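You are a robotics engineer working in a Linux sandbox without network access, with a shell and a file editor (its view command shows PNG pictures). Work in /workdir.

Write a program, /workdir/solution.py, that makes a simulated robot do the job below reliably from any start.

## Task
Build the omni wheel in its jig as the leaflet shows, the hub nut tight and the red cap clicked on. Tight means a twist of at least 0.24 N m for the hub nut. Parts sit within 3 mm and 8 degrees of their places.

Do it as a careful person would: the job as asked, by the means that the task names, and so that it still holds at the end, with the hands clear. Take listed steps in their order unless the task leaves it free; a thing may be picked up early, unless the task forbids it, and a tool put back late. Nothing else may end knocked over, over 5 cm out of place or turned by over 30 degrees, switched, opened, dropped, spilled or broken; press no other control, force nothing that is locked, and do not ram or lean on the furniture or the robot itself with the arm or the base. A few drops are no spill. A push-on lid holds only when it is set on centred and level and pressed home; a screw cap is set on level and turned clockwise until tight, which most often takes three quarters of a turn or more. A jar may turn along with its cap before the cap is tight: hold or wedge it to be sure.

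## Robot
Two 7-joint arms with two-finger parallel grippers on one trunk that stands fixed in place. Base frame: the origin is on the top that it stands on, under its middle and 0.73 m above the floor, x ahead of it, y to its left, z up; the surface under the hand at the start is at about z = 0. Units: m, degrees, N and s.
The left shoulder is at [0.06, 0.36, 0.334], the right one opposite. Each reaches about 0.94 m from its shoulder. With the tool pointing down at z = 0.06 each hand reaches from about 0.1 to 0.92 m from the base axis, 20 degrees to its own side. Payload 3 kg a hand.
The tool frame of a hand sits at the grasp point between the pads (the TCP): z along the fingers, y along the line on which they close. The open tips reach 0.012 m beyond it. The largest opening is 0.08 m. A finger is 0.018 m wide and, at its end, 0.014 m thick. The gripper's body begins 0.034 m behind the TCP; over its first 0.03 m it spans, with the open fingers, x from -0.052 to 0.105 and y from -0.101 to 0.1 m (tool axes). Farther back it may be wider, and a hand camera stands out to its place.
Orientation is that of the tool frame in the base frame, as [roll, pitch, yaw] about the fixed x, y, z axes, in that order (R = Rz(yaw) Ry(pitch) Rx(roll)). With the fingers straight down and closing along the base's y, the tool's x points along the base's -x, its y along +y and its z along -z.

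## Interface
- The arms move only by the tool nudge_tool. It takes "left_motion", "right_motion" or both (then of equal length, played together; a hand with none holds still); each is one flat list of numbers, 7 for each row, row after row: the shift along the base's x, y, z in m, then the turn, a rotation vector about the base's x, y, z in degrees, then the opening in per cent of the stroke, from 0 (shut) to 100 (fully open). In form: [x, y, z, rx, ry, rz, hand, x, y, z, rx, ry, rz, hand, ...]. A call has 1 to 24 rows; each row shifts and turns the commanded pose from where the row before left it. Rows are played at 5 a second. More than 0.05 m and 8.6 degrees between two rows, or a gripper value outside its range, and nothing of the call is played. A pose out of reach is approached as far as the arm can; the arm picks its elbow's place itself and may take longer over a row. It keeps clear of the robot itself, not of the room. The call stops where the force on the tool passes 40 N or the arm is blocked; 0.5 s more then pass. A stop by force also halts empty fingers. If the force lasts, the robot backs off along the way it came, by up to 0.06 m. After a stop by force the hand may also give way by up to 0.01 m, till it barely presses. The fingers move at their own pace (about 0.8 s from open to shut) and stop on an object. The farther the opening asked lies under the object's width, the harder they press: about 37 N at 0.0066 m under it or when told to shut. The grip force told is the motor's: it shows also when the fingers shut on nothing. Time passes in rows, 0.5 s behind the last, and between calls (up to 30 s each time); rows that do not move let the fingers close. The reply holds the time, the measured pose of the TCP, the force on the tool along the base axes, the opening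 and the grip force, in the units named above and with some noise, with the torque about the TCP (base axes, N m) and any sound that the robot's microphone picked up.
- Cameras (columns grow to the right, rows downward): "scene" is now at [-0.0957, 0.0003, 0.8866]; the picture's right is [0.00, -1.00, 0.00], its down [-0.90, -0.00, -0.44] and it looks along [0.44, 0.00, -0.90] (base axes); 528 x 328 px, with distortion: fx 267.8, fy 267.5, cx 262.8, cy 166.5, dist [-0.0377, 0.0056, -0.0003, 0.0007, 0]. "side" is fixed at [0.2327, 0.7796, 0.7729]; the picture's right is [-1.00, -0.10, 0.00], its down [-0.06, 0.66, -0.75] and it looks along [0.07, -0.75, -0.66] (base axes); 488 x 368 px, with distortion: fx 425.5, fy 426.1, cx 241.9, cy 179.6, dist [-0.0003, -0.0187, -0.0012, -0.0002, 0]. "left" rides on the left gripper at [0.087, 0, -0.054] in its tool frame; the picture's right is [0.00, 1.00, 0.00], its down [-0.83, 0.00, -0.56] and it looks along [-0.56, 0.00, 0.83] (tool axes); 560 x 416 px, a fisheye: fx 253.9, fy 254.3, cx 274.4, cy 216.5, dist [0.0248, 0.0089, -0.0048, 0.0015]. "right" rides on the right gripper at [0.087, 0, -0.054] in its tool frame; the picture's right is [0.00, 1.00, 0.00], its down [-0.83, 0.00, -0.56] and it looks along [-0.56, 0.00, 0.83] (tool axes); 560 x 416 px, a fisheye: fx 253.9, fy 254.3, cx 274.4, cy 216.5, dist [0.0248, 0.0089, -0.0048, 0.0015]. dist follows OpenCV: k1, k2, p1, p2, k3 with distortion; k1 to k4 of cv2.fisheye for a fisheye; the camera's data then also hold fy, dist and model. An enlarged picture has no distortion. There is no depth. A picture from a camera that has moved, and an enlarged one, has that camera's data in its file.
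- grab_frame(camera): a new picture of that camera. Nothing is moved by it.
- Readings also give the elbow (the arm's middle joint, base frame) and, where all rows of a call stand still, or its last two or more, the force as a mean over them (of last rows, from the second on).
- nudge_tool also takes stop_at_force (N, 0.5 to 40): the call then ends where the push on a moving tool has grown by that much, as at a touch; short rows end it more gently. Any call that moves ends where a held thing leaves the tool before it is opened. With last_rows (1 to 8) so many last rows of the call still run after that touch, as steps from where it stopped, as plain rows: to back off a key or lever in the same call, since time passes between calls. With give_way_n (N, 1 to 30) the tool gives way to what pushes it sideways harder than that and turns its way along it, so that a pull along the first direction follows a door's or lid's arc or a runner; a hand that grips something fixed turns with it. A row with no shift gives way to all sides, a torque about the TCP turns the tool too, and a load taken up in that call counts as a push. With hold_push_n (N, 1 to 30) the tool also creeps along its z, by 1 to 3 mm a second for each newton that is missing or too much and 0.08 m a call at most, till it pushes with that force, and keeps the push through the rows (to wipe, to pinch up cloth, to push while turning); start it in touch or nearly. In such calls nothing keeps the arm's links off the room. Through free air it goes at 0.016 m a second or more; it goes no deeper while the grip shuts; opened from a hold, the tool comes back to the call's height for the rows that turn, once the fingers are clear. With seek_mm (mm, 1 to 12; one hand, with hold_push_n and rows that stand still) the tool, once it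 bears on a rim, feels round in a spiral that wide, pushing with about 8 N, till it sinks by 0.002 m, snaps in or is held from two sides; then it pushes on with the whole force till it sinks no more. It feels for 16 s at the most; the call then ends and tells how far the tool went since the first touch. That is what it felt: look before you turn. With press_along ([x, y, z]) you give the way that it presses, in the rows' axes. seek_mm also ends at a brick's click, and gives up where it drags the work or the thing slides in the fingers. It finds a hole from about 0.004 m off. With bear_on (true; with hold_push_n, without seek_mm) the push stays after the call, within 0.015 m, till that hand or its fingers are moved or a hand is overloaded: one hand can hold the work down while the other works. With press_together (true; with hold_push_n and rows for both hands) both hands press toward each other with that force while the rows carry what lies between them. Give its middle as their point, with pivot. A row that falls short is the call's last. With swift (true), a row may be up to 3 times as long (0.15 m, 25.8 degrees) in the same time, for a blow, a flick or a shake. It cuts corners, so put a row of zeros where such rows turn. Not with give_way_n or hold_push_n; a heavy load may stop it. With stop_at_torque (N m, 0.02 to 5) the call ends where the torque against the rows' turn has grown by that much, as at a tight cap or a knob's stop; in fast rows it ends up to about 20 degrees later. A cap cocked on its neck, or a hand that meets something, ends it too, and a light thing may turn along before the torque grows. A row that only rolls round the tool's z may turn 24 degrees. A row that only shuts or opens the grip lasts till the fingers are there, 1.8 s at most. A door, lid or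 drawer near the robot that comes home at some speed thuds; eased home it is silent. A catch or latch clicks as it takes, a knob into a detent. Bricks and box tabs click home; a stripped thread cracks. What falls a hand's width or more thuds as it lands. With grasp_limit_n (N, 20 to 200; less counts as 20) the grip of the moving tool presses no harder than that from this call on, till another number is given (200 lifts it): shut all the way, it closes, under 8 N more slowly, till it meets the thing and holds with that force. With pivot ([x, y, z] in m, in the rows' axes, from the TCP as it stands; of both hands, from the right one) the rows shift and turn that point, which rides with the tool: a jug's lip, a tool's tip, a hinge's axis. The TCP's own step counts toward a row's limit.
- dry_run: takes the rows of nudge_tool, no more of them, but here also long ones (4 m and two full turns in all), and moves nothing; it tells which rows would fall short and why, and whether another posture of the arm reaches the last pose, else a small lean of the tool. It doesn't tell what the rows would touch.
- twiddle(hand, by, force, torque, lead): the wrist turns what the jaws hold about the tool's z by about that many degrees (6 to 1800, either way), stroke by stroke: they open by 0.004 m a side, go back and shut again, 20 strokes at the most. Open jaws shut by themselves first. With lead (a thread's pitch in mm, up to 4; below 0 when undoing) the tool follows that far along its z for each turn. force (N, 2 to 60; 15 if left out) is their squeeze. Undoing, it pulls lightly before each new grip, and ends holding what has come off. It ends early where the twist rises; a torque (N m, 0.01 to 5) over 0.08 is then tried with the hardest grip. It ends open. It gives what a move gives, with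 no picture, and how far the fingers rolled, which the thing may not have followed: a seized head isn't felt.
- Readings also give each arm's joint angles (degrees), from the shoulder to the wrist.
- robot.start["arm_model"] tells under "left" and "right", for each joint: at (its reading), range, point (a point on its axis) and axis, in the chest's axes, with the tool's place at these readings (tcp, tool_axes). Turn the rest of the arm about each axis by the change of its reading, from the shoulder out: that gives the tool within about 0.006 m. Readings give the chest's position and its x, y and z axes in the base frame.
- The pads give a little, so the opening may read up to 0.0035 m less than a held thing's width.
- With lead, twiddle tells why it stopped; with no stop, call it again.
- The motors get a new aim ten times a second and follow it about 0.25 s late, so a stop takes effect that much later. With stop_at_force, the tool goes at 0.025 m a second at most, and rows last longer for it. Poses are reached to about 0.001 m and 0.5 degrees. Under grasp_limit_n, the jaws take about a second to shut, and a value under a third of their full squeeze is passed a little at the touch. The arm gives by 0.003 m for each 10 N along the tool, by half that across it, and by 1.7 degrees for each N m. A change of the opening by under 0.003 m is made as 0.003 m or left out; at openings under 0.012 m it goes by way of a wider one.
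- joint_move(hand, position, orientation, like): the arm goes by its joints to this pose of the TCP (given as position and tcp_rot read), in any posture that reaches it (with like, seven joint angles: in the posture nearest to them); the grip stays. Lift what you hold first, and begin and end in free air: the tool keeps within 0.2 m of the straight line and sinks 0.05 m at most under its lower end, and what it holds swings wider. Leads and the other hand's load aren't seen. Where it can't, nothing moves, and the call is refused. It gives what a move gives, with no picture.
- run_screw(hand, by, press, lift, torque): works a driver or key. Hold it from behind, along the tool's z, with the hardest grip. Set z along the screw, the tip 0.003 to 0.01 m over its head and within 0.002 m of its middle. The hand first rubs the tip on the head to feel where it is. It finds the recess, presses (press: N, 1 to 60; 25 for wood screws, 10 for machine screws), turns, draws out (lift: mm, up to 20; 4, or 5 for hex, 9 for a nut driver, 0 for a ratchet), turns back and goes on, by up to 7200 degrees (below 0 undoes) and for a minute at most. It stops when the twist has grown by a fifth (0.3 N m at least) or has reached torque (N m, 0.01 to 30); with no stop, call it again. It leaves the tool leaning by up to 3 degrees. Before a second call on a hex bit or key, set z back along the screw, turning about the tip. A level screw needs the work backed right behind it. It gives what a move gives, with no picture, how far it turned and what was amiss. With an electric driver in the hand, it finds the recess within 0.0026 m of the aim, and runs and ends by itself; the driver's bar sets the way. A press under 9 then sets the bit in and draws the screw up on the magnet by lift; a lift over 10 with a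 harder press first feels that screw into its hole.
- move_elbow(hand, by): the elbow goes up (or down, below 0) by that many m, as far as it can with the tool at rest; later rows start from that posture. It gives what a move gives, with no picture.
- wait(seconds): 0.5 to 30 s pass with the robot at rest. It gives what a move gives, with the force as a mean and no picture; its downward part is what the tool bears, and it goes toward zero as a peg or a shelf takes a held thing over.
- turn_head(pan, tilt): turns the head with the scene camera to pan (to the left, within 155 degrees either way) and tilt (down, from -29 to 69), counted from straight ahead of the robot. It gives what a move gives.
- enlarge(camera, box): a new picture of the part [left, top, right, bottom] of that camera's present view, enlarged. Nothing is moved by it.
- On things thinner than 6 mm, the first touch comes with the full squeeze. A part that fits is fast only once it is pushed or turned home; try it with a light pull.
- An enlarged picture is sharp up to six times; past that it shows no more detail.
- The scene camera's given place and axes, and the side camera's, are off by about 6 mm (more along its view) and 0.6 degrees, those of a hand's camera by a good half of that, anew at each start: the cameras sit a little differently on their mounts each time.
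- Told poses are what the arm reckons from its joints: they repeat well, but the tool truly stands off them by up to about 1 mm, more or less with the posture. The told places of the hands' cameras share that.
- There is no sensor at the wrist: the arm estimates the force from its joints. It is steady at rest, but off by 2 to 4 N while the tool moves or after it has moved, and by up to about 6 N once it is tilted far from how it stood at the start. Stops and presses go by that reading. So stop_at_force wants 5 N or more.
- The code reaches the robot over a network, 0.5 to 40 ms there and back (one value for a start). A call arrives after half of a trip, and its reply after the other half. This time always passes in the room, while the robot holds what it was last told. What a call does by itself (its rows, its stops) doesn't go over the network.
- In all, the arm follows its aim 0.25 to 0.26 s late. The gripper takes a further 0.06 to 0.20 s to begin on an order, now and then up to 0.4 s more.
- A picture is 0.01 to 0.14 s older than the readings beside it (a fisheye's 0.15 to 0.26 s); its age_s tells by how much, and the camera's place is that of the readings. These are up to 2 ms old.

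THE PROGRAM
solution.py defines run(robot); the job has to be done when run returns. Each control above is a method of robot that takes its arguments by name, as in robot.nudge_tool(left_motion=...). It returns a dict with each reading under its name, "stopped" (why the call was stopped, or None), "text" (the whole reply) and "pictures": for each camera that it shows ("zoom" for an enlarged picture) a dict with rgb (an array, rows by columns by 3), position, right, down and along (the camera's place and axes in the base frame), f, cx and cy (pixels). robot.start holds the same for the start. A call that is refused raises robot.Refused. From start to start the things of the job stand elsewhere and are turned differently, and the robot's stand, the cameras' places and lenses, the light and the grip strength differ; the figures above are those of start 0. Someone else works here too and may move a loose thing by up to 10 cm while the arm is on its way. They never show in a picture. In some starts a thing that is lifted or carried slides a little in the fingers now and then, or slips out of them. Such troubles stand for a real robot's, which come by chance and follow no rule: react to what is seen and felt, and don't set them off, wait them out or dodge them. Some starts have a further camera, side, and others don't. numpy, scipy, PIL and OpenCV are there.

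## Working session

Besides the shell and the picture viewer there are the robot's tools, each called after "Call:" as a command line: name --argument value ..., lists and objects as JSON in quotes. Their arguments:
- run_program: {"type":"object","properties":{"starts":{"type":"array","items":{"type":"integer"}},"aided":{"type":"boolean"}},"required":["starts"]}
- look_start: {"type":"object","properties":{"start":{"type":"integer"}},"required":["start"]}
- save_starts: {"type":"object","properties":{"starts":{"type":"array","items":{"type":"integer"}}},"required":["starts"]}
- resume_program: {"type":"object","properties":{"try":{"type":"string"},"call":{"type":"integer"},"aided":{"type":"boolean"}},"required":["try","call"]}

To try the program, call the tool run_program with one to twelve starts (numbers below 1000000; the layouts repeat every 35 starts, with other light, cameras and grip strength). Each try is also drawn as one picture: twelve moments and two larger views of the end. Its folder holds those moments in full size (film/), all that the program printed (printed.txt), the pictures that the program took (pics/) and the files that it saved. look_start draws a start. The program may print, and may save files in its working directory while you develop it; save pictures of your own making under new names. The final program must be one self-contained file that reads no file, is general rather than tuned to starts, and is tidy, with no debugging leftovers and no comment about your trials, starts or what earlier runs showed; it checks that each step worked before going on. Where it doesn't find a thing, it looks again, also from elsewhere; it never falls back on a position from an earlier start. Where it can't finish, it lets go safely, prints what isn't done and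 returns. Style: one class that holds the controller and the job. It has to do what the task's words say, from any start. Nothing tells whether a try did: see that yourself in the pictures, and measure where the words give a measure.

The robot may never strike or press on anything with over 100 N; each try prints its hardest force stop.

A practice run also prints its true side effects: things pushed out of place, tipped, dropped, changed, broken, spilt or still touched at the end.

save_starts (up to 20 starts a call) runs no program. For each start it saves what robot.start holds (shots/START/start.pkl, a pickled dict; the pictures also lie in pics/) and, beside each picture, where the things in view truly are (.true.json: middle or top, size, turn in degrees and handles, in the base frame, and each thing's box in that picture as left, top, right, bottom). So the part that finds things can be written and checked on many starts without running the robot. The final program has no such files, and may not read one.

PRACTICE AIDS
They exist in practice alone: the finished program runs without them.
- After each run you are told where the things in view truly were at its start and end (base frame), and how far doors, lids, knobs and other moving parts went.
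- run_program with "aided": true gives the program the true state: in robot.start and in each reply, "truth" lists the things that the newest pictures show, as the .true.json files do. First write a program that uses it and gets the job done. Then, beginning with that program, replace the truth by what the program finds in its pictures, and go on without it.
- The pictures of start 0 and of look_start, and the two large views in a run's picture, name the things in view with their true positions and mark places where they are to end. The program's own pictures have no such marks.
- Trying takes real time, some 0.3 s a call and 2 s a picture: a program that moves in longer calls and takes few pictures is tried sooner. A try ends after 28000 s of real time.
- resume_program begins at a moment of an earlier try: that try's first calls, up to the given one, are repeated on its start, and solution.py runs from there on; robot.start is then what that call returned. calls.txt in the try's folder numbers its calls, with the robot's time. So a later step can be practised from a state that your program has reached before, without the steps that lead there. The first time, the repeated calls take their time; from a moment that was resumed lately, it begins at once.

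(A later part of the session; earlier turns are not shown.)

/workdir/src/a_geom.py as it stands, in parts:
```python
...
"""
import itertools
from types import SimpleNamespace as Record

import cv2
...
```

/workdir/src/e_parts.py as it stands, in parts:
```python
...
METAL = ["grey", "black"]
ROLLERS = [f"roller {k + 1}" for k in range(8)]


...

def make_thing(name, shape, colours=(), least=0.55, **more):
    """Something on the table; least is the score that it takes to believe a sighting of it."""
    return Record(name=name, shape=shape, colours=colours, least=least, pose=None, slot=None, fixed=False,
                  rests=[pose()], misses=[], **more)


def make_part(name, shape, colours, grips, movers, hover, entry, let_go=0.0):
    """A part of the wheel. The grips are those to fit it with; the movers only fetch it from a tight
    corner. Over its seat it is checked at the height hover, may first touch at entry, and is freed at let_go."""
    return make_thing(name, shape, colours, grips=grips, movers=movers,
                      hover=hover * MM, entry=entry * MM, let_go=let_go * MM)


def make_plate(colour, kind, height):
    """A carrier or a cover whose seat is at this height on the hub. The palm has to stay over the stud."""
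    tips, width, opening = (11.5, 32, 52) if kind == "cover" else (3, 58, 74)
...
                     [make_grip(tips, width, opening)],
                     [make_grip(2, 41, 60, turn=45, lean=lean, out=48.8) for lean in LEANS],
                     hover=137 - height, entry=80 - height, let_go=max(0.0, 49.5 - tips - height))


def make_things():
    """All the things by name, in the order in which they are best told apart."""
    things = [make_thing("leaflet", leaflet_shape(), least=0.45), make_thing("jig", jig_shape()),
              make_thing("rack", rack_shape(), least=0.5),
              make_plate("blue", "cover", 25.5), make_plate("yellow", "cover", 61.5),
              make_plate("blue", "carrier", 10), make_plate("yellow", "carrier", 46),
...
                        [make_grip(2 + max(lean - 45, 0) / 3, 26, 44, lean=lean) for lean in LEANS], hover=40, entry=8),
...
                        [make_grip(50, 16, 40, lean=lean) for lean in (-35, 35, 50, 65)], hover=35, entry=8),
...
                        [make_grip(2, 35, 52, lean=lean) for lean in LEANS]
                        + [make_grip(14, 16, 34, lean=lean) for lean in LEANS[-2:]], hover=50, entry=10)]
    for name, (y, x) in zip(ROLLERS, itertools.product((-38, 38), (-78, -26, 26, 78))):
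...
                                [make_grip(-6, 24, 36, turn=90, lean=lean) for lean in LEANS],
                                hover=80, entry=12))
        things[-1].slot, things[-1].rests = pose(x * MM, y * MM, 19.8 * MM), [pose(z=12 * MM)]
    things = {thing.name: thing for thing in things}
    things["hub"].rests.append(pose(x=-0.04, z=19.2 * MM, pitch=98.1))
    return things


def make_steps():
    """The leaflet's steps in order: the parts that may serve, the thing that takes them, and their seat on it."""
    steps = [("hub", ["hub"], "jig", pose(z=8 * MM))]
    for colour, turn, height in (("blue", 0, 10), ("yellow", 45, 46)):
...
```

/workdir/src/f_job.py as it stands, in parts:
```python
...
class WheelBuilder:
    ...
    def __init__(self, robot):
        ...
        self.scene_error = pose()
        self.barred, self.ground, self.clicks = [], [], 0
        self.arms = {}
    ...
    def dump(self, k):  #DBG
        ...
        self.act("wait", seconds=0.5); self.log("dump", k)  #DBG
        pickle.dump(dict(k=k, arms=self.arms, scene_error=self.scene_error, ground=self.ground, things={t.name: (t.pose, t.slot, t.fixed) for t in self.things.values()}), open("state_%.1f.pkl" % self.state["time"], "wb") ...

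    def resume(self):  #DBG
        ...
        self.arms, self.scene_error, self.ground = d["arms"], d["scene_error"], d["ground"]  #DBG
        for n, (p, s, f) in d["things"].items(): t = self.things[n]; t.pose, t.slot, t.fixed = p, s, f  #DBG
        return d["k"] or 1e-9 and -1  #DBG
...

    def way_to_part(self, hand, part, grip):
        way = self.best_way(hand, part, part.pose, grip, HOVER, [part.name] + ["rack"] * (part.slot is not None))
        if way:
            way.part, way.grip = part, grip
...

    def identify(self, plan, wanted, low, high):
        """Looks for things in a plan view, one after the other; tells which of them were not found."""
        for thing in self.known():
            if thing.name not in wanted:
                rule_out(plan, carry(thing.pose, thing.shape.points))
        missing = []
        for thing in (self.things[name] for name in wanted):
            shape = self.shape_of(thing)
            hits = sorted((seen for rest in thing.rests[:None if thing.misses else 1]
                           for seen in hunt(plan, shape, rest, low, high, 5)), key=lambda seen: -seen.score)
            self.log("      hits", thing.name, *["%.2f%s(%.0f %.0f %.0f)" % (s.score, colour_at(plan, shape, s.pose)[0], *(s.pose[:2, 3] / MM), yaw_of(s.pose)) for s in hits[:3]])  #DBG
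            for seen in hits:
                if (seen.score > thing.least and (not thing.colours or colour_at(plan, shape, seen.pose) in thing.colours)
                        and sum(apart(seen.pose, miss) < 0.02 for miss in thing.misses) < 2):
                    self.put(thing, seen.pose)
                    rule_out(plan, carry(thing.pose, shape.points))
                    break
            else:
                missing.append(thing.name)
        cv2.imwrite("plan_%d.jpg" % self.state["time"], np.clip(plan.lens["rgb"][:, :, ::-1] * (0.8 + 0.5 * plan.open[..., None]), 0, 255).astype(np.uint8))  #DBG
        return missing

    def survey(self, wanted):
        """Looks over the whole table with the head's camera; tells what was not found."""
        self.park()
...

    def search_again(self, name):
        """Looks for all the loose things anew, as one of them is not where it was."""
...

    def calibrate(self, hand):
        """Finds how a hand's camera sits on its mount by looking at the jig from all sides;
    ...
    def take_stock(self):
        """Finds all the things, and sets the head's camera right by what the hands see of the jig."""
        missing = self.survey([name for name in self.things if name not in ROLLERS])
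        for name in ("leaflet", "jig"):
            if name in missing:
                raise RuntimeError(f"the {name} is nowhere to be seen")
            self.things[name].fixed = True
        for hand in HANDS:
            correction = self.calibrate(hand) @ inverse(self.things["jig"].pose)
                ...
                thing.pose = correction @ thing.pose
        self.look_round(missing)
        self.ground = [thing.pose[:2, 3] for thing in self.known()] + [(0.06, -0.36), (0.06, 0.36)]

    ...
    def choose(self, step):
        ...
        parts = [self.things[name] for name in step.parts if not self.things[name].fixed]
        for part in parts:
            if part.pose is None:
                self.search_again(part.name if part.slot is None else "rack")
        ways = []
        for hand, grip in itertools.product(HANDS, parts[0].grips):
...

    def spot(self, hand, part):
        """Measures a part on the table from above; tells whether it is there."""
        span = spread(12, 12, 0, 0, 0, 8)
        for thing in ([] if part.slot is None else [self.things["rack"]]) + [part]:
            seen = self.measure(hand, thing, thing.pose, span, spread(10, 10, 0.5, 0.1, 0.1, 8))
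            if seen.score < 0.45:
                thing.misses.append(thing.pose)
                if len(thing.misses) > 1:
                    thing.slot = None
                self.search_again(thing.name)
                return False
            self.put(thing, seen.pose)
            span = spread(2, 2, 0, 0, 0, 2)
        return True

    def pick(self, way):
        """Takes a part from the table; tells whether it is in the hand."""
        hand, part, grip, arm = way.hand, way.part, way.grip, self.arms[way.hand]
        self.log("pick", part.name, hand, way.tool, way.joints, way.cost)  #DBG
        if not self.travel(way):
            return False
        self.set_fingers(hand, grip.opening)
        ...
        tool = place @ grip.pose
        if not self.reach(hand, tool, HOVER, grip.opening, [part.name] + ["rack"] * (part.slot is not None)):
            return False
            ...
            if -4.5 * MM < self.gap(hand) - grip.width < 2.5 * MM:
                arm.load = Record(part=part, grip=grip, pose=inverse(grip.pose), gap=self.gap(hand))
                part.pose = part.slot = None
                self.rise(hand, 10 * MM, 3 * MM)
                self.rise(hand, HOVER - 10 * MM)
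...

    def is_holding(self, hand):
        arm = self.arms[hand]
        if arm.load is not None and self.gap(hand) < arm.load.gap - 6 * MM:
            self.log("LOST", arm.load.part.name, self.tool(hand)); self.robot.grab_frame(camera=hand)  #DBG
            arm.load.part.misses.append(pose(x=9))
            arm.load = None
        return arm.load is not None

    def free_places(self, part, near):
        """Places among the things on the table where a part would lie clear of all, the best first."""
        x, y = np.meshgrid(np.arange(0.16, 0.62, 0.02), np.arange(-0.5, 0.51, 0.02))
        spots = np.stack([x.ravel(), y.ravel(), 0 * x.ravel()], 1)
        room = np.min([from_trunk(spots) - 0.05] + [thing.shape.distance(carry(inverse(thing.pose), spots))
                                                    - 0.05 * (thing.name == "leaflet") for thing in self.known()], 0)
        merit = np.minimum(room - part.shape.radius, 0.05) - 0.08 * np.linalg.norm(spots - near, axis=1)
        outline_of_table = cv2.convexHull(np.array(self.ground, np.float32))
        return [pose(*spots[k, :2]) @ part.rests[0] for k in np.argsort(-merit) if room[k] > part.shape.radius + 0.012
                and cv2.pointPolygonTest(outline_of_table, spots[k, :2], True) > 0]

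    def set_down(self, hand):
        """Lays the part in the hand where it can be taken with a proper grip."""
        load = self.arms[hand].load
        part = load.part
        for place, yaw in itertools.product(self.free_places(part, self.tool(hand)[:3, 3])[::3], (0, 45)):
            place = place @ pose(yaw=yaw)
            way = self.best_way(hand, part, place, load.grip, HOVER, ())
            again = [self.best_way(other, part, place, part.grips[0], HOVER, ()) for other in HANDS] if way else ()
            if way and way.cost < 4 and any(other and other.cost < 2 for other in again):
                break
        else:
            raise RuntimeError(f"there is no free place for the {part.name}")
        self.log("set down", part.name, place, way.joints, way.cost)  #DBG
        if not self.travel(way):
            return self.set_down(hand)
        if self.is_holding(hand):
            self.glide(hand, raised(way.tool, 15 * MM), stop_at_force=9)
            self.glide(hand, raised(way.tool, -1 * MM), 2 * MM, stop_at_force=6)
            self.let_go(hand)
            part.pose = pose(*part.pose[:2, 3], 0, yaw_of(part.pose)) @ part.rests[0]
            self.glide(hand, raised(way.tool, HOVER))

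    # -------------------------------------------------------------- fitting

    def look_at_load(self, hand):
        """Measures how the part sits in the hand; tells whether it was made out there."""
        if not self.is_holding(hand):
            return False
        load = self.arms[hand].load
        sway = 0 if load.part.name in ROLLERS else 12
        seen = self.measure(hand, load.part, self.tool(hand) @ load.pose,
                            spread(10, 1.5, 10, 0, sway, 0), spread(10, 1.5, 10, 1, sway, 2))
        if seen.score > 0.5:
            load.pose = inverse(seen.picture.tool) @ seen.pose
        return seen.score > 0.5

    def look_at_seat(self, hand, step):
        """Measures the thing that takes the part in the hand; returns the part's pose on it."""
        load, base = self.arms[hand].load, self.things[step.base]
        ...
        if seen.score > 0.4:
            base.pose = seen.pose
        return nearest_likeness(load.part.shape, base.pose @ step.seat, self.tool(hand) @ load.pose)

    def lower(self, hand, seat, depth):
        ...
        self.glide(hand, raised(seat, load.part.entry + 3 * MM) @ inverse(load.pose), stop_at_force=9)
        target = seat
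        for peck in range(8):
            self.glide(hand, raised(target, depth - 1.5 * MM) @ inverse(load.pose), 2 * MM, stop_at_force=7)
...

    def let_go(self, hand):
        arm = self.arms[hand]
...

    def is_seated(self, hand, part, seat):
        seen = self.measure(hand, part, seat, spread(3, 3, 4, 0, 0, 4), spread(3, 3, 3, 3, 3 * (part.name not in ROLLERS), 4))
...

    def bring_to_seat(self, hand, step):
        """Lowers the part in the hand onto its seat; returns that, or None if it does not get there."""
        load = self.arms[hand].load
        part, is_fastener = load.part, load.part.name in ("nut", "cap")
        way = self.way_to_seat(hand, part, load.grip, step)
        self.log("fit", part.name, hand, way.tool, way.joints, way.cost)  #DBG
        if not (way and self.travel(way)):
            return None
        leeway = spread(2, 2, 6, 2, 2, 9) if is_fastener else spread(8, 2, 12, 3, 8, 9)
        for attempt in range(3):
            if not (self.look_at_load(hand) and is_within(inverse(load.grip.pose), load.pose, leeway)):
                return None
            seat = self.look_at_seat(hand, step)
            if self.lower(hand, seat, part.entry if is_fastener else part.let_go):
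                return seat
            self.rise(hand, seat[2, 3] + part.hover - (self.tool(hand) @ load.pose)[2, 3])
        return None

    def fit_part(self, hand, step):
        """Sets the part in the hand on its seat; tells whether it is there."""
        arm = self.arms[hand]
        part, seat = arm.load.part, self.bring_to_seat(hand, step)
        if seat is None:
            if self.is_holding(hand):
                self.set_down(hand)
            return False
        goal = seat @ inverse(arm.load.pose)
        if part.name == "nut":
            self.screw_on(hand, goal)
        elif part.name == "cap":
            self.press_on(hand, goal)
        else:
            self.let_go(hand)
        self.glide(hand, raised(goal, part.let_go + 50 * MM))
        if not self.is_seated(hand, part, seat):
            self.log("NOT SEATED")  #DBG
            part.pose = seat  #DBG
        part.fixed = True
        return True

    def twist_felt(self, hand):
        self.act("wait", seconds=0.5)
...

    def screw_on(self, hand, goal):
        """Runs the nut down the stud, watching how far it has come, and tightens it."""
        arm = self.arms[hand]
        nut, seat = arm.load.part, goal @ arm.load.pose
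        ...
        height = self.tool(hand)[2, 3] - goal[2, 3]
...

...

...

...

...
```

```bash
cd /workdir && python3 - <<'E'
exec(open('tmp/sub.py').read())
f='e_parts.py'
cut(f,'def make_thing(','def make_things','''def make_thing(name, shape, colours=(), least=0.55, **more):
    """Something on the table. Belief is the score of the sighting that its pose comes from; under
    least it is only a guess. Misses are places where it was looked for in vain."""
    return Record(name=name, shape=shape, colours=colours, least=least, belief=NO_BELIEF, misses=[], pose=None,
                  slot=None, rests=[pose()], fixed=False, astray=False, **more)


def make_part(name, shape, colours, grips, movers, tops, hover, entry, let_go=0.0, least=0.58):
    """A part of the wheel. The grips are those to fit it with; the movers only fetch it from a tight
    corner; the tops are points to press it down by. Over its seat it is checked at the height hover,
    may first touch at entry, and is freed at let_go."""
    return make_thing(name, shape, colours, least, grips=grips, movers=movers, tops=np.array(tops) * MM,
                      hover=hover * MM, entry=entry * MM, let_go=let_go * MM)


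def make_plate(colour, kind, height):
    """A carrier or a cover whose seat is at this height on the hub. The palm has to stay over the stud."""
    thick, tips, width, opening, least = (10.5, 11.5, 32, 52, 0.72) if kind == "cover" else (15.5, 3, 58, 74, 0.66)
    return make_part(f"{colour} {kind}", plate_shape(45 * (colour == "yellow"), kind == "cover"), [colour],
                     [make_grip(tips, width, opening)],
                     [make_grip(2, 41, 60, turn=45, lean=lean, out=48.8) for lean in LEANS],
                     list(itertools.product((-32, 32), (-32, 32), [thick])),
                     hover=137 - height, entry=80 - height, let_go=max(0.0, 49.5 - tips - height), least=least)


''')
cut(f,'def make_things','def make_steps','''def make_things():
    """All the things by name, in the order in which they are best told apart."""
    things = [make_thing("leaflet", leaflet_shape(), least=0.45), make_thing("jig", jig_shape()),
              make_thing("rack", rack_shape()),
              make_plate("blue", "cover", 25.5), make_plate("yellow", "cover", 61.5),
              make_plate("blue", "carrier", 10), make_plate("yellow", "carrier", 46),
              make_part("cap", cap_shape(), ["red"], [make_grip(3, 26, 46)],
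                        [make_grip(2 + max(lean - 45, 0) / 3, 26, 44, lean=lean) for lean in LEANS],
                        [(0, 0, 13.8)], hover=40, entry=8),
              make_part("hub", hub_shape(), METAL, [make_grip(56, 16, 46, lean=lean) for lean in (0, -20, 20)],
                        [make_grip(50, 16, 40, lean=lean) for lean in (-35, 35, 50, 65)],
                        [(0, 0, 92.4)], hover=35, entry=8),
              make_part("nut", nut_shape(), METAL, [make_grip(2, 35, 56)],
                        [make_grip(2, 35, 52, lean=lean) for lean in LEANS]
                        + [make_grip(14, 16, 34, lean=lean) for lean in LEANS[-2:]], [(0, 0, 21)], hover=50, entry=10)]
    for name, slot in zip(ROLLERS, SLOTS):
        things.append(make_part(name, roller_shape(), ["black"], [make_grip(3.5, 38.6, 48, lean=lean) for lean in LEANS],
                                [make_grip(-6, 24, 36, turn=90, lean=lean) for lean in LEANS],
                                [(0, 0, 12)], hover=80, entry=12))
        things[-1].slot, things[-1].rests = slot, [pose(z=12 * MM)]
    things = {thing.name: thing for thing in things}
    things["hub"].rests.append(pose(x=-0.04, z=19.2 * MM, pitch=98.1))
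    return things


''')
sub(f,'''ROLLERS = [f"roller {k + 1}" for k in range(8)]
''','''NO_BELIEF = 0.3
ROLLERS = [f"roller {k + 1}" for k in range(8)]
SLOTS = [pose(x * MM, y * MM, 19.8 * MM) for y in (-38, 38) for x in (-78, -26, 26, 78)]
''')
f='f_job.py'
sub(f,'''    def way_to_part(self, hand, part, grip):
        way = self.best_way(hand, part, part.pose, grip, HOVER, [part.name] + ["rack"] * (part.slot is not None))
''','''    def touching(self, part, place):
        """The names of a part and of the things that it touches at a place."""
        return [part.name] + [thing.name for thing in self.known() if thing.name != "leaflet" and
                              thing.shape.distance(carry(inverse(thing.pose) @ place, part.shape.points)).min() < MM]

    def way_to_part(self, hand, part, grip):
        way = self.best_way(hand, part, part.pose, grip, HOVER, self.touching(part, part.pose))
''')
cut(f,'    def identify(','    def survey(','''    def identify(self, plan, wanted, low, high):
        """Looks for things in a plan view, one after the other; tells which of them remain in doubt."""
        for thing in self.known():
            if thing.name not in wanted and thing.belief > thing.least:
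                rule_out(plan, carry(thing.pose, thing.shape.points))
        for thing in (self.things[name] for name in wanted):
            shape = self.shape_of(thing)
            hits = [seen for rest in thing.rests[:None if thing.astray or thing.misses else 1]
                    for seen in hunt(plan, shape, rest, low, high, 6)
                    if (not thing.colours or colour_at(plan, shape, seen.pose) in thing.colours)
                    and sum(apart(seen.pose, miss) < 0.02 for miss in thing.misses) < 2]
            self.log("      hits", thing.name, *["%.2f%s(%.0f %.0f %.0f)" % (s.score, colour_at(plan, shape, s.pose)[0], *(s.pose[:2, 3] / MM), yaw_of(s.pose)) for s in hits[:3]])  #DBG
            best = max(hits, key=lambda seen: seen.score, default=None)
            if best and best.score > min(thing.least, thing.belief):
                self.put(thing, best.pose)
                thing.belief = best.score
                if best.score > thing.least:
                    rule_out(plan, carry(thing.pose, shape.points))
        cv2.imwrite("plan_%d.jpg" % self.state["time"], np.clip(plan.lens["rgb"][:, :, ::-1] * (0.8 + 0.5 * plan.open[..., None]), 0, 255).astype(np.uint8))  #DBG
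        return [name for name in wanted if self.things[name].belief <= self.things[name].least]

''')
sub(f,'''tells what was not found."""''','''tells what remains in doubt."""''')
cut(f,'    def search_again(','    def calibrate(','''    def search_again(self, thing):
        """Looks for all the loose things anew, as one of them is not where it was."""
        thing.belief, thing.pose = NO_BELIEF, None
        wanted = [other.name for other in self.things.values() if not other.fixed and other.slot is None]
        wanted.sort(key=lambda name: name != thing.name or len(thing.misses) < 3)
        if thing.name in self.survey(wanted):
            self.look_round([thing.name])
        if thing.pose is None:
            raise RuntimeError(f"the {thing.name} is nowhere to be seen")

''')
sub(f,'''        missing = self.survey([name for name in self.things if name not in ROLLERS])
        for name in ("leaflet", "jig"):
            if name in missing:
                raise RuntimeError(f"the {name} is nowhere to be seen")
            self.things[name].fixed = True
''','''        self.survey([name for name in self.things if name not in ROLLERS])
        for thing in (self.things["leaflet"], self.things["jig"]):
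            if thing.belief <= thing.least:
                self.search_again(thing)
            thing.fixed = True
''','''        self.look_round(missing)
''','''        self.look_round([thing.name for thing in self.things.values()
                         if thing.belief <= thing.least and thing.slot is None and not thing.fixed])
''',
'''        for part in parts:
            if part.pose is None:
                self.search_again(part.name if part.slot is None else "rack")
''','''        parts = [part for part in parts if part.astray] or parts
        for part in parts:
            if part.pose is None:
                self.search_again(part if part.slot is None else self.things["rack"])
''')
cut(f,'    def spot(','    def pick(','''    def spot(self, hand, part):
        """Measures a part from above, after the rack if it lies there; tells whether it is there."""
        span, sigma = spread(12, 12, 0, 0, 0, 8), spread(10, 10, 0.5, 0.1, 0.1, 8)
        for thing in ([] if part.slot is None else [self.things["rack"]]) + [part]:
            if thing.astray:
                span, sigma = spread(15, 15, 5, 0, 0, 12), spread(15, 15, 3, 4, 4 * (part.name not in ROLLERS), 12)
            seen = self.measure(hand, thing, thing.pose, span, sigma)
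            if seen.score < 0.45:
                thing.misses.append(thing.pose)
                if len(thing.misses) > 1:
                    thing.slot = None
                if thing.slot is None:
                    self.search_again(thing)
                else:
                    thing.astray = True
                return False
            self.put(thing, seen.pose)
            thing.belief, span = 1.0, spread(2, 2, 0, 0, 0, 2)
        return True

''')
sub(f,'''        if not self.reach(hand, tool, HOVER, grip.opening, [part.name] + ["rack"] * (part.slot is not None)):''',
'''        if not self.reach(hand, tool, HOVER, grip.opening, self.touching(part, place)):''',
'''                arm.load = Record(part=part, grip=grip, pose=inverse(grip.pose), gap=self.gap(hand))
                part.pose = part.slot = None
''','''                arm.load = Record(part=part, grip=grip, pose=inverse(grip.pose), gap=self.gap(hand),
                                  origin=place, slot=part.slot)
                part.pose, part.slot, part.astray, part.misses = None, None, False, []
''')
cut(f,'    def is_holding(','    # -------------------------------------------------------------- fitting','''    def is_holding(self, hand):
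        """Tells whether the part is still in the hand; if not, notes where it should have fallen."""
        arm, load = self.arms[hand], self.arms[hand].load
        if load is not None and self.gap(hand) < load.gap - 6 * MM:
            self.log("LOST", arm.load.part.name, self.tool(hand)); self.robot.grab_frame(camera=hand)  #DBG
            part, place = load.part, self.tool(hand) @ load.pose
            is_back = apart(place, load.origin) < 0.015
            part.pose, part.slot = (load.origin, load.slot) if is_back else (self.landing(part, place), None)
            part.astray, arm.load = True, None
        return arm.load is not None

    def landing(self, part, place):
        """Where a part comes to rest, on the table or on another thing, if it sinks from a place."""
        lowest = pose(*place[:2, 3], 0, yaw_of(place)) @ part.rests[0]
        for height in np.arange(0.12, 0, -2 * MM):
            if len(self.touching(part, raised(lowest, height))) > 1:
                return raised(lowest, height)
        return lowest

    def free_places(self, part, near):
        """Where a part may be laid, the best first, as poses and slots: the rack's empty slots for a
        roller, and places among the things on the table where it would lie clear of all."""
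        for slot in SLOTS * (part.name in ROLLERS):
            if not any(thing.slot is slot for thing in self.things.values()):
                yield self.things["rack"].pose @ slot, slot
        x, y = np.meshgrid(np.arange(0.16, 0.62, 0.02), np.arange(-0.5, 0.51, 0.02))
        spots = np.stack([x.ravel(), y.ravel(), 0 * x.ravel()], 1)
        room = np.min([from_trunk(spots) - 0.05] + [thing.shape.distance(carry(inverse(thing.pose), spots))
                                                    - 0.05 * (thing.name == "leaflet") for thing in self.known()], 0)
        merit = np.minimum(room - part.shape.radius, 0.05) - 0.08 * np.linalg.norm(spots - near, axis=1)
        outline_of_table = cv2.convexHull(np.array(self.ground, np.float32))
        for k, yaw in itertools.product(np.argsort(-merit)[::2], (0, 45)):
            if room[k] > part.shape.radius + 0.012 and cv2.pointPolygonTest(outline_of_table, spots[k, :2], True) > 0:
                yield pose(*spots[k, :2], 0, yaw) @ part.rests[0], None

    def set_down(self, hand):
        """Lays the part in the hand where it can be taken with a proper grip."""
        load = self.arms[hand].load
        part = load.part
        for place, slot in self.free_places(part, self.tool(hand)[:3, 3]):
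            way = self.best_way(hand, part, place, load.grip, HOVER, self.touching(part, place))
            again = (self.best_way(other, part, place, part.grips[0], HOVER, self.touching(part, place)) for other in HANDS)
            if way and way.cost < 4 and any(other and other.cost < 2.5 for other in again):
                self.log("set down", part.name, place, way.joints, way.cost)  #DBG
                if self.travel(way) or not self.is_holding(hand):
                    break
        else:
            raise RuntimeError(f"there is no free place for the {part.name}")
        self.look_at_load(hand)
        if self.is_holding(hand):
            if slot is None:
                place = nearest_likeness(part.shape, place, self.tool(hand) @ load.pose)
                self.glide(hand, raised(place, 20 * MM) @ inverse(load.pose), stop_at_force=9)
                self.glide(hand, raised(place, -5 * MM) @ inverse(load.pose), 2 * MM, stop_at_force=6)
            else:
                place = self.look_at_seat(hand, Record(base="rack", seat=slot))
                self.lower(hand, place, 0)
        if self.is_holding(hand):
            self.let_go(hand)
            part.pose, part.slot = place, slot
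        self.glide(hand, raised(way.tool, HOVER))

''')
cut(f,'    def look_at_load(','    def look_at_seat(','''    def look_at_load(self, hand):
        """Measures how the part sits in the hand; tells whether it is there, as far as can be seen."""
        if not self.is_holding(hand):
            return False
        load = self.arms[hand].load
        sway = 0 if load.part.name in ROLLERS else 12
        slide = 10 - 8.5 * np.abs(load.grip.pose[:3, 1]) ** 4
        seen = self.measure(hand, load.part, self.tool(hand) @ load.pose,
                            spread(*slide, 0, sway, 0), spread(*slide, 1, sway, 2))
        if seen.score > 0.5 and seen.cover > 0.3:
            load.pose = inverse(seen.picture.tool) @ seen.pose
        return seen.score > 0.5 or seen.cover <= 0.3

''')
sub(f,'''            base.pose = seen.pose
        return nearest''','''            self.put(base, seen.pose)
        return nearest''')
cut(f,'        target = seat\n        for peck','    def let_go(','''        target, slack = seat, 3 * MM if load.part.name in ROLLERS else 1.5 * MM
        for peck in range(10):
            self.glide(hand, raised(target, depth - 1.5 * MM) @ inverse(load.pose), 2 * MM, stop_at_force=7)
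            self.log("   peck", peck, "height", height() / MM, "err", ((self.tool(hand) @ load.pose)[:2, 3] - seat[:2, 3]) / MM, np.array(self.state[hand + "_force"]))  #DBG
            if not self.is_holding(hand) or height() > depth + slack and not self.look_at_load(hand):
                return False
            if height() < depth + slack:
                return True
            aside = 0.45 * np.sqrt(peck) * spin(2, 137.5 * peck)[:2, 0]
            target = pose(*(aside * MM)) @ seat @ pose(yaw=0.8 * np.sin(2.1 * peck))
            self.rise(hand, 2 * MM)
            self.glide(hand, raised(target, height()) @ inverse(load.pose))
        return False

''')
cut(f,'    def is_seated(','    def twist_felt(','''    def bring_to_seat(self, hand, step):
        """Lowers the part in the hand onto its seat; returns that, or None if it does not get there."""
        load = self.arms[hand].load
        part, is_fastener = load.part, load.part.name in ("nut", "cap")
        way = self.way_to_seat(hand, part, load.grip, step)
        self.log("fit", part.name, hand, *([way.tool, way.joints, way.cost] if way else []))  #DBG
        if not (way and self.travel(way)):
            return None
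        leeway = spread(2, 2, 6, 2, 2, 9) if is_fastener else spread(8, 2, 12, 3, 8, 9)
        for attempt in range(3):
            if not (self.look_at_load(hand) and is_within(inverse(load.grip.pose), load.pose, leeway)):
                return None
            seat = self.look_at_seat(hand, step)
            if self.lower(hand, seat, part.entry if is_fastener else part.let_go):
                return seat
            self.rise(hand, seat[2, 3] + part.hover - (self.tool(hand) @ load.pose)[2, 3])
        return None

    def push_home(self, hand, part, force, stir):
        """Presses on a part's highest point with the shut fingers, which stir round by so much."""
        top = max(carry(part.pose, part.tops), key=lambda point: point[2])
        near = [thing.name for thing in self.known() if thing.fixed] + [part.name]
        ways = [self.reach(hand, pose(*top, yaw) @ pose(z=12 * MM) @ DOWN, HOVER, 0, near) for yaw in range(0, 360, 15)]
        way = min(filter(None, ways), key=lambda way: way.cost, default=None)
        self.log("   push home", top / MM, way and way.tool)  #DBG
        if way and self.travel(way):
            self.set_fingers(hand, 0)
            self.glide(hand, raised(way.tool, 3 * MM), stop_at_force=9)
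            ring = np.vstack([np.zeros((4, 3)), stir * spin(2, np.arange(0, 360, 30))[..., 0], np.zeros((2, 3))])
            rows = np.pad(np.diff(ring, axis=0), ((0, 0), (0, 4)))
            self.act("nudge_tool", **{hand + "_motion": rows.ravel().tolist()}, hold_push_n=force)
            self.log("   pushed", self.tool(hand), np.array(self.state[hand + "_force"]))  #DBG
            self.arms[hand].aim = self.tool(hand)
            self.glide(hand, raised(way.tool, HOVER))
            self.set_fingers(hand, STROKE)

    def see_home(self, hand, part, seat, clicks):
        """Makes sure that a part sits in its seat, with a push if need be; tells whether it does.
        The cap should also have added to the clicks heard."""
        tilt = 4 * (part.name not in ROLLERS)
        for attempt in range(4):
            seen = self.measure(hand, part, seat, spread(3, 3, 4, 0, 0, 4), spread(3, 3, 3, 3, tilt, 4))
            if seen.score < 0.5:
                seen = self.measure(hand, part, raised(seat, part.entry / 2),
                                    spread(9, 9, 4 + part.entry / 2 / MM, 0, 0, 6), spread(9, 9, 30, 4, tilt, 6))
            if seen.score < 0.4:
                break
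            part.pose = seen.pose
            is_silent = part.name == "cap" and self.clicks == clicks and not attempt
            if is_within(seat, seen.pose, spread(2.2, 2.2, 2.2, 5, 5, 5)) and not is_silent:
                part.pose = pose(*seen.pose[:2, 3], seat[2, 3], yaw_of(seen.pose))
                return True
            self.log("NOT SEATED")  #DBG
            if attempt < 3:
                self.push_home(hand, part, *((30, 0) if part.name == "cap" else (7, (1.5 + 1.5 * attempt) * MM)))
        return False

    def fit_part(self, hand, step):
        """Sets the part in the hand on its seat; tells whether it is there."""
        load, clicks = self.arms[hand].load, self.clicks
        part, seat = load.part, self.bring_to_seat(hand, step)
        if seat is not None:
            goal = seat @ inverse(load.pose)
            if part.name == "nut":
                self.screw_on(hand, goal)
            else:
                if part.name == "cap":
                    self.glide(hand, raised(goal, -10 * MM), MM)
                    self.log("   press", (self.tool(hand)[2, 3] - goal[2, 3]) / MM, np.array(self.state[hand + "_force"]))  #DBG
                    self.glide(hand, goal)
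                self.let_go(hand)
            self.glide(hand, raised(goal, part.let_go + 50 * MM))
        elif self.is_holding(hand):
            self.set_down(hand)
            return False
        else:
            seat = nearest_likeness(part.shape, self.things[step.base].pose @ step.seat, part.pose)
            if part.name == "nut" or apart(part.pose, seat) > 0.01:
                return False
            self.set_fingers(hand, load.grip.opening)
        part.fixed = self.see_home(hand, part, seat, clicks) and not (part.name == "nut" and self.twist < TIGHT_ENOUGH)
        part.astray = not part.fixed
        return part.fixed

''')
cut(f,'    def screw_on(','    def build(','''    def screw_on(self, hand, goal):
        """Runs the nut down the stud, watching how far it has come, and tightens it."""
        arm = self.arms[hand]
        nut, seat = arm.load.part, goal @ arm.load.pose
        self.glide(hand, raised(goal, nut.entry - 4 * MM), MM, stop_at_force=5)
        height = self.tool(hand)[2, 3] - goal[2, 3]
        self.log("   touch at", height / MM, np.array(self.state[hand + "_force"]))  #DBG
        nut.pose, arm.opening, arm.load = seat, arm.load.grip.opening, None
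        for _ in range(10):
            runs_freely = self.act("twiddle", hand=hand, by=720, force=20, torque=0.1, lead=1.5)
            arm.aim = self.tool(hand)
            self.log("   twiddle", arm.aim, self.state["fingers rolled"], self.state["strokes"])  #DBG
            seen = self.measure(hand, nut, raised(seat, max(height - 2 * MM, 0)), spread(3, 3, 5), spread(3, 3, 5, 1, 1))
            if seen.score < 0.3:
                return
            height = seen.pose[2, 3] - seat[2, 3]
            self.glide(hand, raised(goal, height))
            if not runs_freely and height < 1.5 * MM:
                self.twist = self.tighten(hand, goal)
                if self.twist >= TIGHT_ENOUGH:
                    return
        raise RuntimeError("the nut does not come tight")

    # -------------------------------------------------------------- the whole job

    def do_step(self, step):
        self.log("STEP", step.title)  #DBG
        for attempt in range(12):
            way = self.choose(step)
            if not self.pick(way):
                continue
            if not way.is_final:
                self.set_down(way.hand)
            elif self.fit_part(way.hand, step):
                return
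        raise RuntimeError(f"all tries with the {step.title} failed")

    def withdraw(self):
        """Lays down what the hands hold, if need be right where they are, and takes them out of the way."""
        for hand in filter(self.is_holding, HANDS):
            with suppress(RuntimeError, self.robot.Refused):
                self.set_down(hand)
            if self.is_holding(hand):
                self.glide(hand, raised(self.arms[hand].aim, -self.tool(hand)[2, 3]), stop_at_force=6)
                self.let_go(hand)
                self.rise(hand, HOVER)
        self.park()

''')
cut(f,'    def build(','def run(','''    def build(self):
        to_do = list(self.steps)
        try:
            first = self.resume()  #DBG
            if first: self.take_stock = lambda: 0; to_do = to_do[max(first, 0):]  #DBG
            self.take_stock()
            while to_do:
                self.dump(len(self.steps) - len(to_do))  #DBG
                self.do_step(to_do[0])
                del to_do[0]
            print(f"The wheel is built; the nut bore a twist of {self.twist:.2f} N m.")
        except (RuntimeError, ValueError, self.robot.Refused) as trouble:
            import traceback; self.log("FAILED", trouble, traceback.format_exc())  #DBG
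            print(f"Stopped: {trouble}. Not done: {', '.join(step.title for step in to_do)}.")
        try:
            self.withdraw()
        except (RuntimeError, self.robot.Refused) as trouble:
            print(f"The hands are not parked: {trouble}.")


''')
sub(f,'self.barred, self.ground, self.clicks = [], [], 0','self.barred, self.ground, self.clicks, self.twist = [], [], 0, 0.0',
'things={t.name: (t.pose, t.slot, t.fixed) for t in self.things.values()}','twist=self.twist, things={t.name: (t.pose, t.slot, t.fixed) for t in self.things.values()}',
't.pose, t.slot, t.fixed = p, s, f  #DBG','t.pose, t.slot, t.fixed, t.belief = p, s if s is None else min(SLOTS, key=lambda x: apart(x, s)), f, 1  #DBG\n        self.twist = d.get("twist", 0)  #DBG')
sub('a_geom.py','import itertools\n','import itertools\nfrom contextlib import suppress\n')
E
python3 build.py; python3 - <<'E'
import re
s=open('/workdir/tmp/fake.py').read()
s=s.replace("def screw_on(s,hand,goal): s.glide(hand,goal); s.let_go(hand); return True","def screw_on(s,hand,goal): s.glide(hand,goal); s.let_go(hand); s.twist=1\n    def see_home(s,hand,part,seat,c): part.pose=seat; return True")
s=s.replace("        for n in wanted: s.put(s.things[n],s.robot.P[n])","        for n in wanted: s.put(s.things[n],s.robot.P[n]); s.things[n].belief=1")
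s=s.replace("if w[0] in('pick','set down','FAILED','fit'): s.ev.append(w)","if w[0] in('pick','set down','FAILED','fit'): s.ev.append(w)\n        if w[0]=='FAILED': print(w,file=sys.stderr)")
open('/workdir/tmp/fake.py','w').write(s)
E
export OMP_NUM_THREADS=1 OPENBLAS_NUM_THREADS=1; (python3 tmp/fake.py 19 34 & python3 tmp/fake.py 4 3; wait); python3 tmp/sv.py '019*' '010*' | cut -c1-200
```

```text
1589 lines
4 397s cpu20 The wheel is built; the nut bore a twist of 1.00 N m.  [('p', 'hub', 'l', 4.6), ('p', 'blue carrier', 'l', 4.6), ('p', 'yellow carrier', 'r', 5.8), ('s', 'yellow carrier', '', 0.4), ('p', 'yellow carrier', 'l', 5.1), ('p', 'roller 8', 'r', 3.5), ('p', 'roller 4', 'l', 4.7), ('p', 'roller 3', 'l', 4.9), ('p', 'cap', 'r', 5.3), ('f', 'cap', 'r', 4.9)] []
19 377s cpu22 The wheel is built; the nut bore a twist of 1.00 N m.  [('p', 'roller 4', 'l', 7.1), ('s', 'roller 4', '', 0.6), ('p', 'cap', 'r', 5.0)] []
34 370s cpu20 The wheel is built; the nut bore a twist of 1.00 N m.  [('p', 'yellow carrier', 'r', 3.7), ('p', 'roller 4', 'r', 8.0)] []
3 373s cpu26 The wheel is built; the nut bore a twist of 1.00 N m.  [('p', 'hub', 'r', 3.6), ('p', 'yellow carrier', 'r', 5.0), ('p', 'roller 3', 'l', 5.1), ('p', 'roller 4', 'r', 6.4), ('p', 'nut', 'l', 6.9), ('s', 'nut', '', 0.5)] ['jump42@[ 0.32 -0.09  0.11]']
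1 miss [] BAD [] lle:.69g/.51g jji:.76g/.49b rra:.70g/.54g bco:.84b/.64b yco:.86y/.62y bca:.75b/.28b yca:.81y cca:.85r hhu:.72g/.55g nnu:.80g/.44g 14s
11 miss ['yellow carrier'] BAD [] lle:.72g/.54g jji:.67g/.49b rra:.64b/.50b bco:.82b/.58b yco:.83y bca:.70b yca: cca:.83r hhu:.59g/.50b nnu:.71g/.45g 14s
15 miss [] BAD [] lle:.62g/.43g jji:.74g/.45b rra:.69b/.52y bco:.86b/.61b yco:.82y/.63y bca:.73b/.29b yca:.78y cca:.87r hhu:.70g/.49g nnu:.75g/.44g 14s
19 miss [] BAD [] lle:.54g/.41g jji:.66g/.49b rra:.69g/.50g bco:.84b/.57b yco:.84y/.58y bca:.72b yca:.76y cca:.84r hhu:.68g/.50g nnu:.76g/.41g 14s
22 miss ['cap', 'nut'] BAD [] lle:.61g/.50g jji:.82g/.52b rra:.68b/.54g bco:.84b/.58b yco:.89y/.61y bca:.73b yca:.77y/.26y cca: hhu:.72g/.52g nnu:.48g/.44g 14s
24 miss [] BAD [] lle:.59g/.47g jji:.75g/.44g rra:.69g/.49g bco:.80b/.61b yco:.83y/.63y bca:.71b yca:.74y cca:.79r hhu:.65g/.51b nnu:.76g/.42b 14s
3 miss [] BAD [] lle:.63g/.48g jji:.70g/.48b rra:.63g/.47y bco:.84b/.62b yco:.84y/.65y bca:.72b yca:.77y cca:.83r hhu:.70g/.47g nnu:.76g/.44g 14s
30 miss [] BAD [] lle:.74g/.54g jji:.76g/.48b rra:.72y/.54g bco:.87b/.64b yco:.84y/.56y bca:.73b/.25b yca:.70y/.25y cca:.87r hhu:.70g/.54g nnu:.76g/.44g 15s
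34 miss [] BAD [] lle:.60g/.48g jji:.83g/.53b rra:.68b/.55g bco:.82b/.60b yco:.87y/.57y bca:.74b/.29b yca:.74y cca:.87r hhu:.78g/.51g nnu:.79g/.44g 15s
4 miss ['rack'] BAD [] lle:.60g/.48g jji:.73g/.47b rra:.52b/.45g bco:.78b/.55b yco:.83y/.56y bca:.68b yca:.73y cca:.88r hhu:.65g/.52g nnu:.77g/.51g 14s
6 miss [] BAD [] lle:.64g/.47g jji:.78g/.52b rra:.69b/.51b bco:.87b/.60b yco:.83y/.63y bca:.72b yca:.80y cca:.86r hhu:.61g/.47g nnu:.70g/.45g 16s
8 miss [] BAD [] lle:.70g/.48g jji:.71b/.51y rra:.67y/.47b bco:.82b/.62b yco:.84y/.67y bca:.73b yca:.79y cca:.84r hhu:.64g/.49g nnu:.74g/.46g 15s
39 miss [] BAD [] lle:.63g/.48g jji:.80g/.49b rra:.63b/.51b bco:.82b/.62b yco:.85y/.62y bca:.74b/.29b yca:.78y/.28y cca:.83r hhu:.64g/.48b nnu:.77g/.44g 16s
43 miss [] BAD [] lle:.62g/.48g jji:.71g/.49b rra:.69g/.52g bco:.87b/.61b yco:.85y/.62y bca:.77b yca:.78y cca:.85r hhu:.70g/.51b nnu:.76g/.43g 15s
44 miss ['yellow carrier'] BAD [] lle:.65g/.48g jji:.67g/.50b rra:.64g/.48g bco:.78b/.62b yco:.81y bca:.71b yca: cca:.83r hhu:.74g/.50g nnu:.76g/.46g 15s
46 miss ['yellow carrier'] BAD [] lle:.63g/.47g jji:.76g/.51b rra:.60b/.50g bco:.80b/.54b yco:.81y/.33y bca:.70b yca: cca:.88r hhu:.59g/.49g nnu:.77g/.44g 15s
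49 miss ['nut'] BAD [] lle:.65g/.55g jji:.72b/.56y rra:.66g/.52b bco:.81b/.54b yco:.86y/.61y bca:.72b yca:.73y/.30y cca:.87r hhu:.59g/.49g nnu:.57g/.41b 15s
51 miss [] BAD [] lle:.61g/.43g jji:.80g/.51g rra:.72g/.56g bco:.89b/.61b yco:.91y/.65y bca:.74b yca:.79y cca:.89r hhu:.71g/.49g nnu:.76g/.46g 15s
57 miss ['cap', 'nut'] BAD [] lle:.64g/.46g jji:.75b/.51y rra:.72y/.56y bco:.87b/.61b yco:.87y/.65y bca:.75b yca:.79y/.23y cca: hhu:.68g/.53g nnu:.48g/.47g 14s
60 miss [] BAD [] lle:.64g/.52g jji:.80g/.58b rra:.67y/.55y bco:.81b/.55b yco:.84y/.52y bca:.71b yca:.66y cca:.90r hhu:.69g/.51g nnu:.75g/.45g 14s
66 miss [] BAD [] lle:.76g/.62g jji:.77b/.58y rra:.67g/.56y bco:.83b/.58b yco:.77y/.62y bca:.72b yca:.73y/.32y cca:.86r hhu:.65g/.55g nnu:.65g/.46g 14s
```

```bash
cd /workdir && ls && wc -l src/*.py solution.py && ls runs | tail -30
```

```text
build.py
dev
old
pics
runs
shots
solution.py
src
start0
tmp
    87 src/a_geom.py
   207 src/b_shapes.py
   261 src/c_vision.py
   117 src/d_arm.py
    98 src/e_parts.py
   810 src/f_job.py
  1588 solution.py
  3168 total
011_start0
012_start0
013_start0
014_start0
015_start0
015_start3
016_start26
017_start26
018_start12
018_start24
018_start34
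018_start6
019_start1
019_start11
019_start15
019_start19
019_start22
019_start24
019_start3
019_start30
019_start34
019_start4
019_start6
019_start8
020_start0
020_start10
020_start2
020_start5
020_start7
020_start9
```

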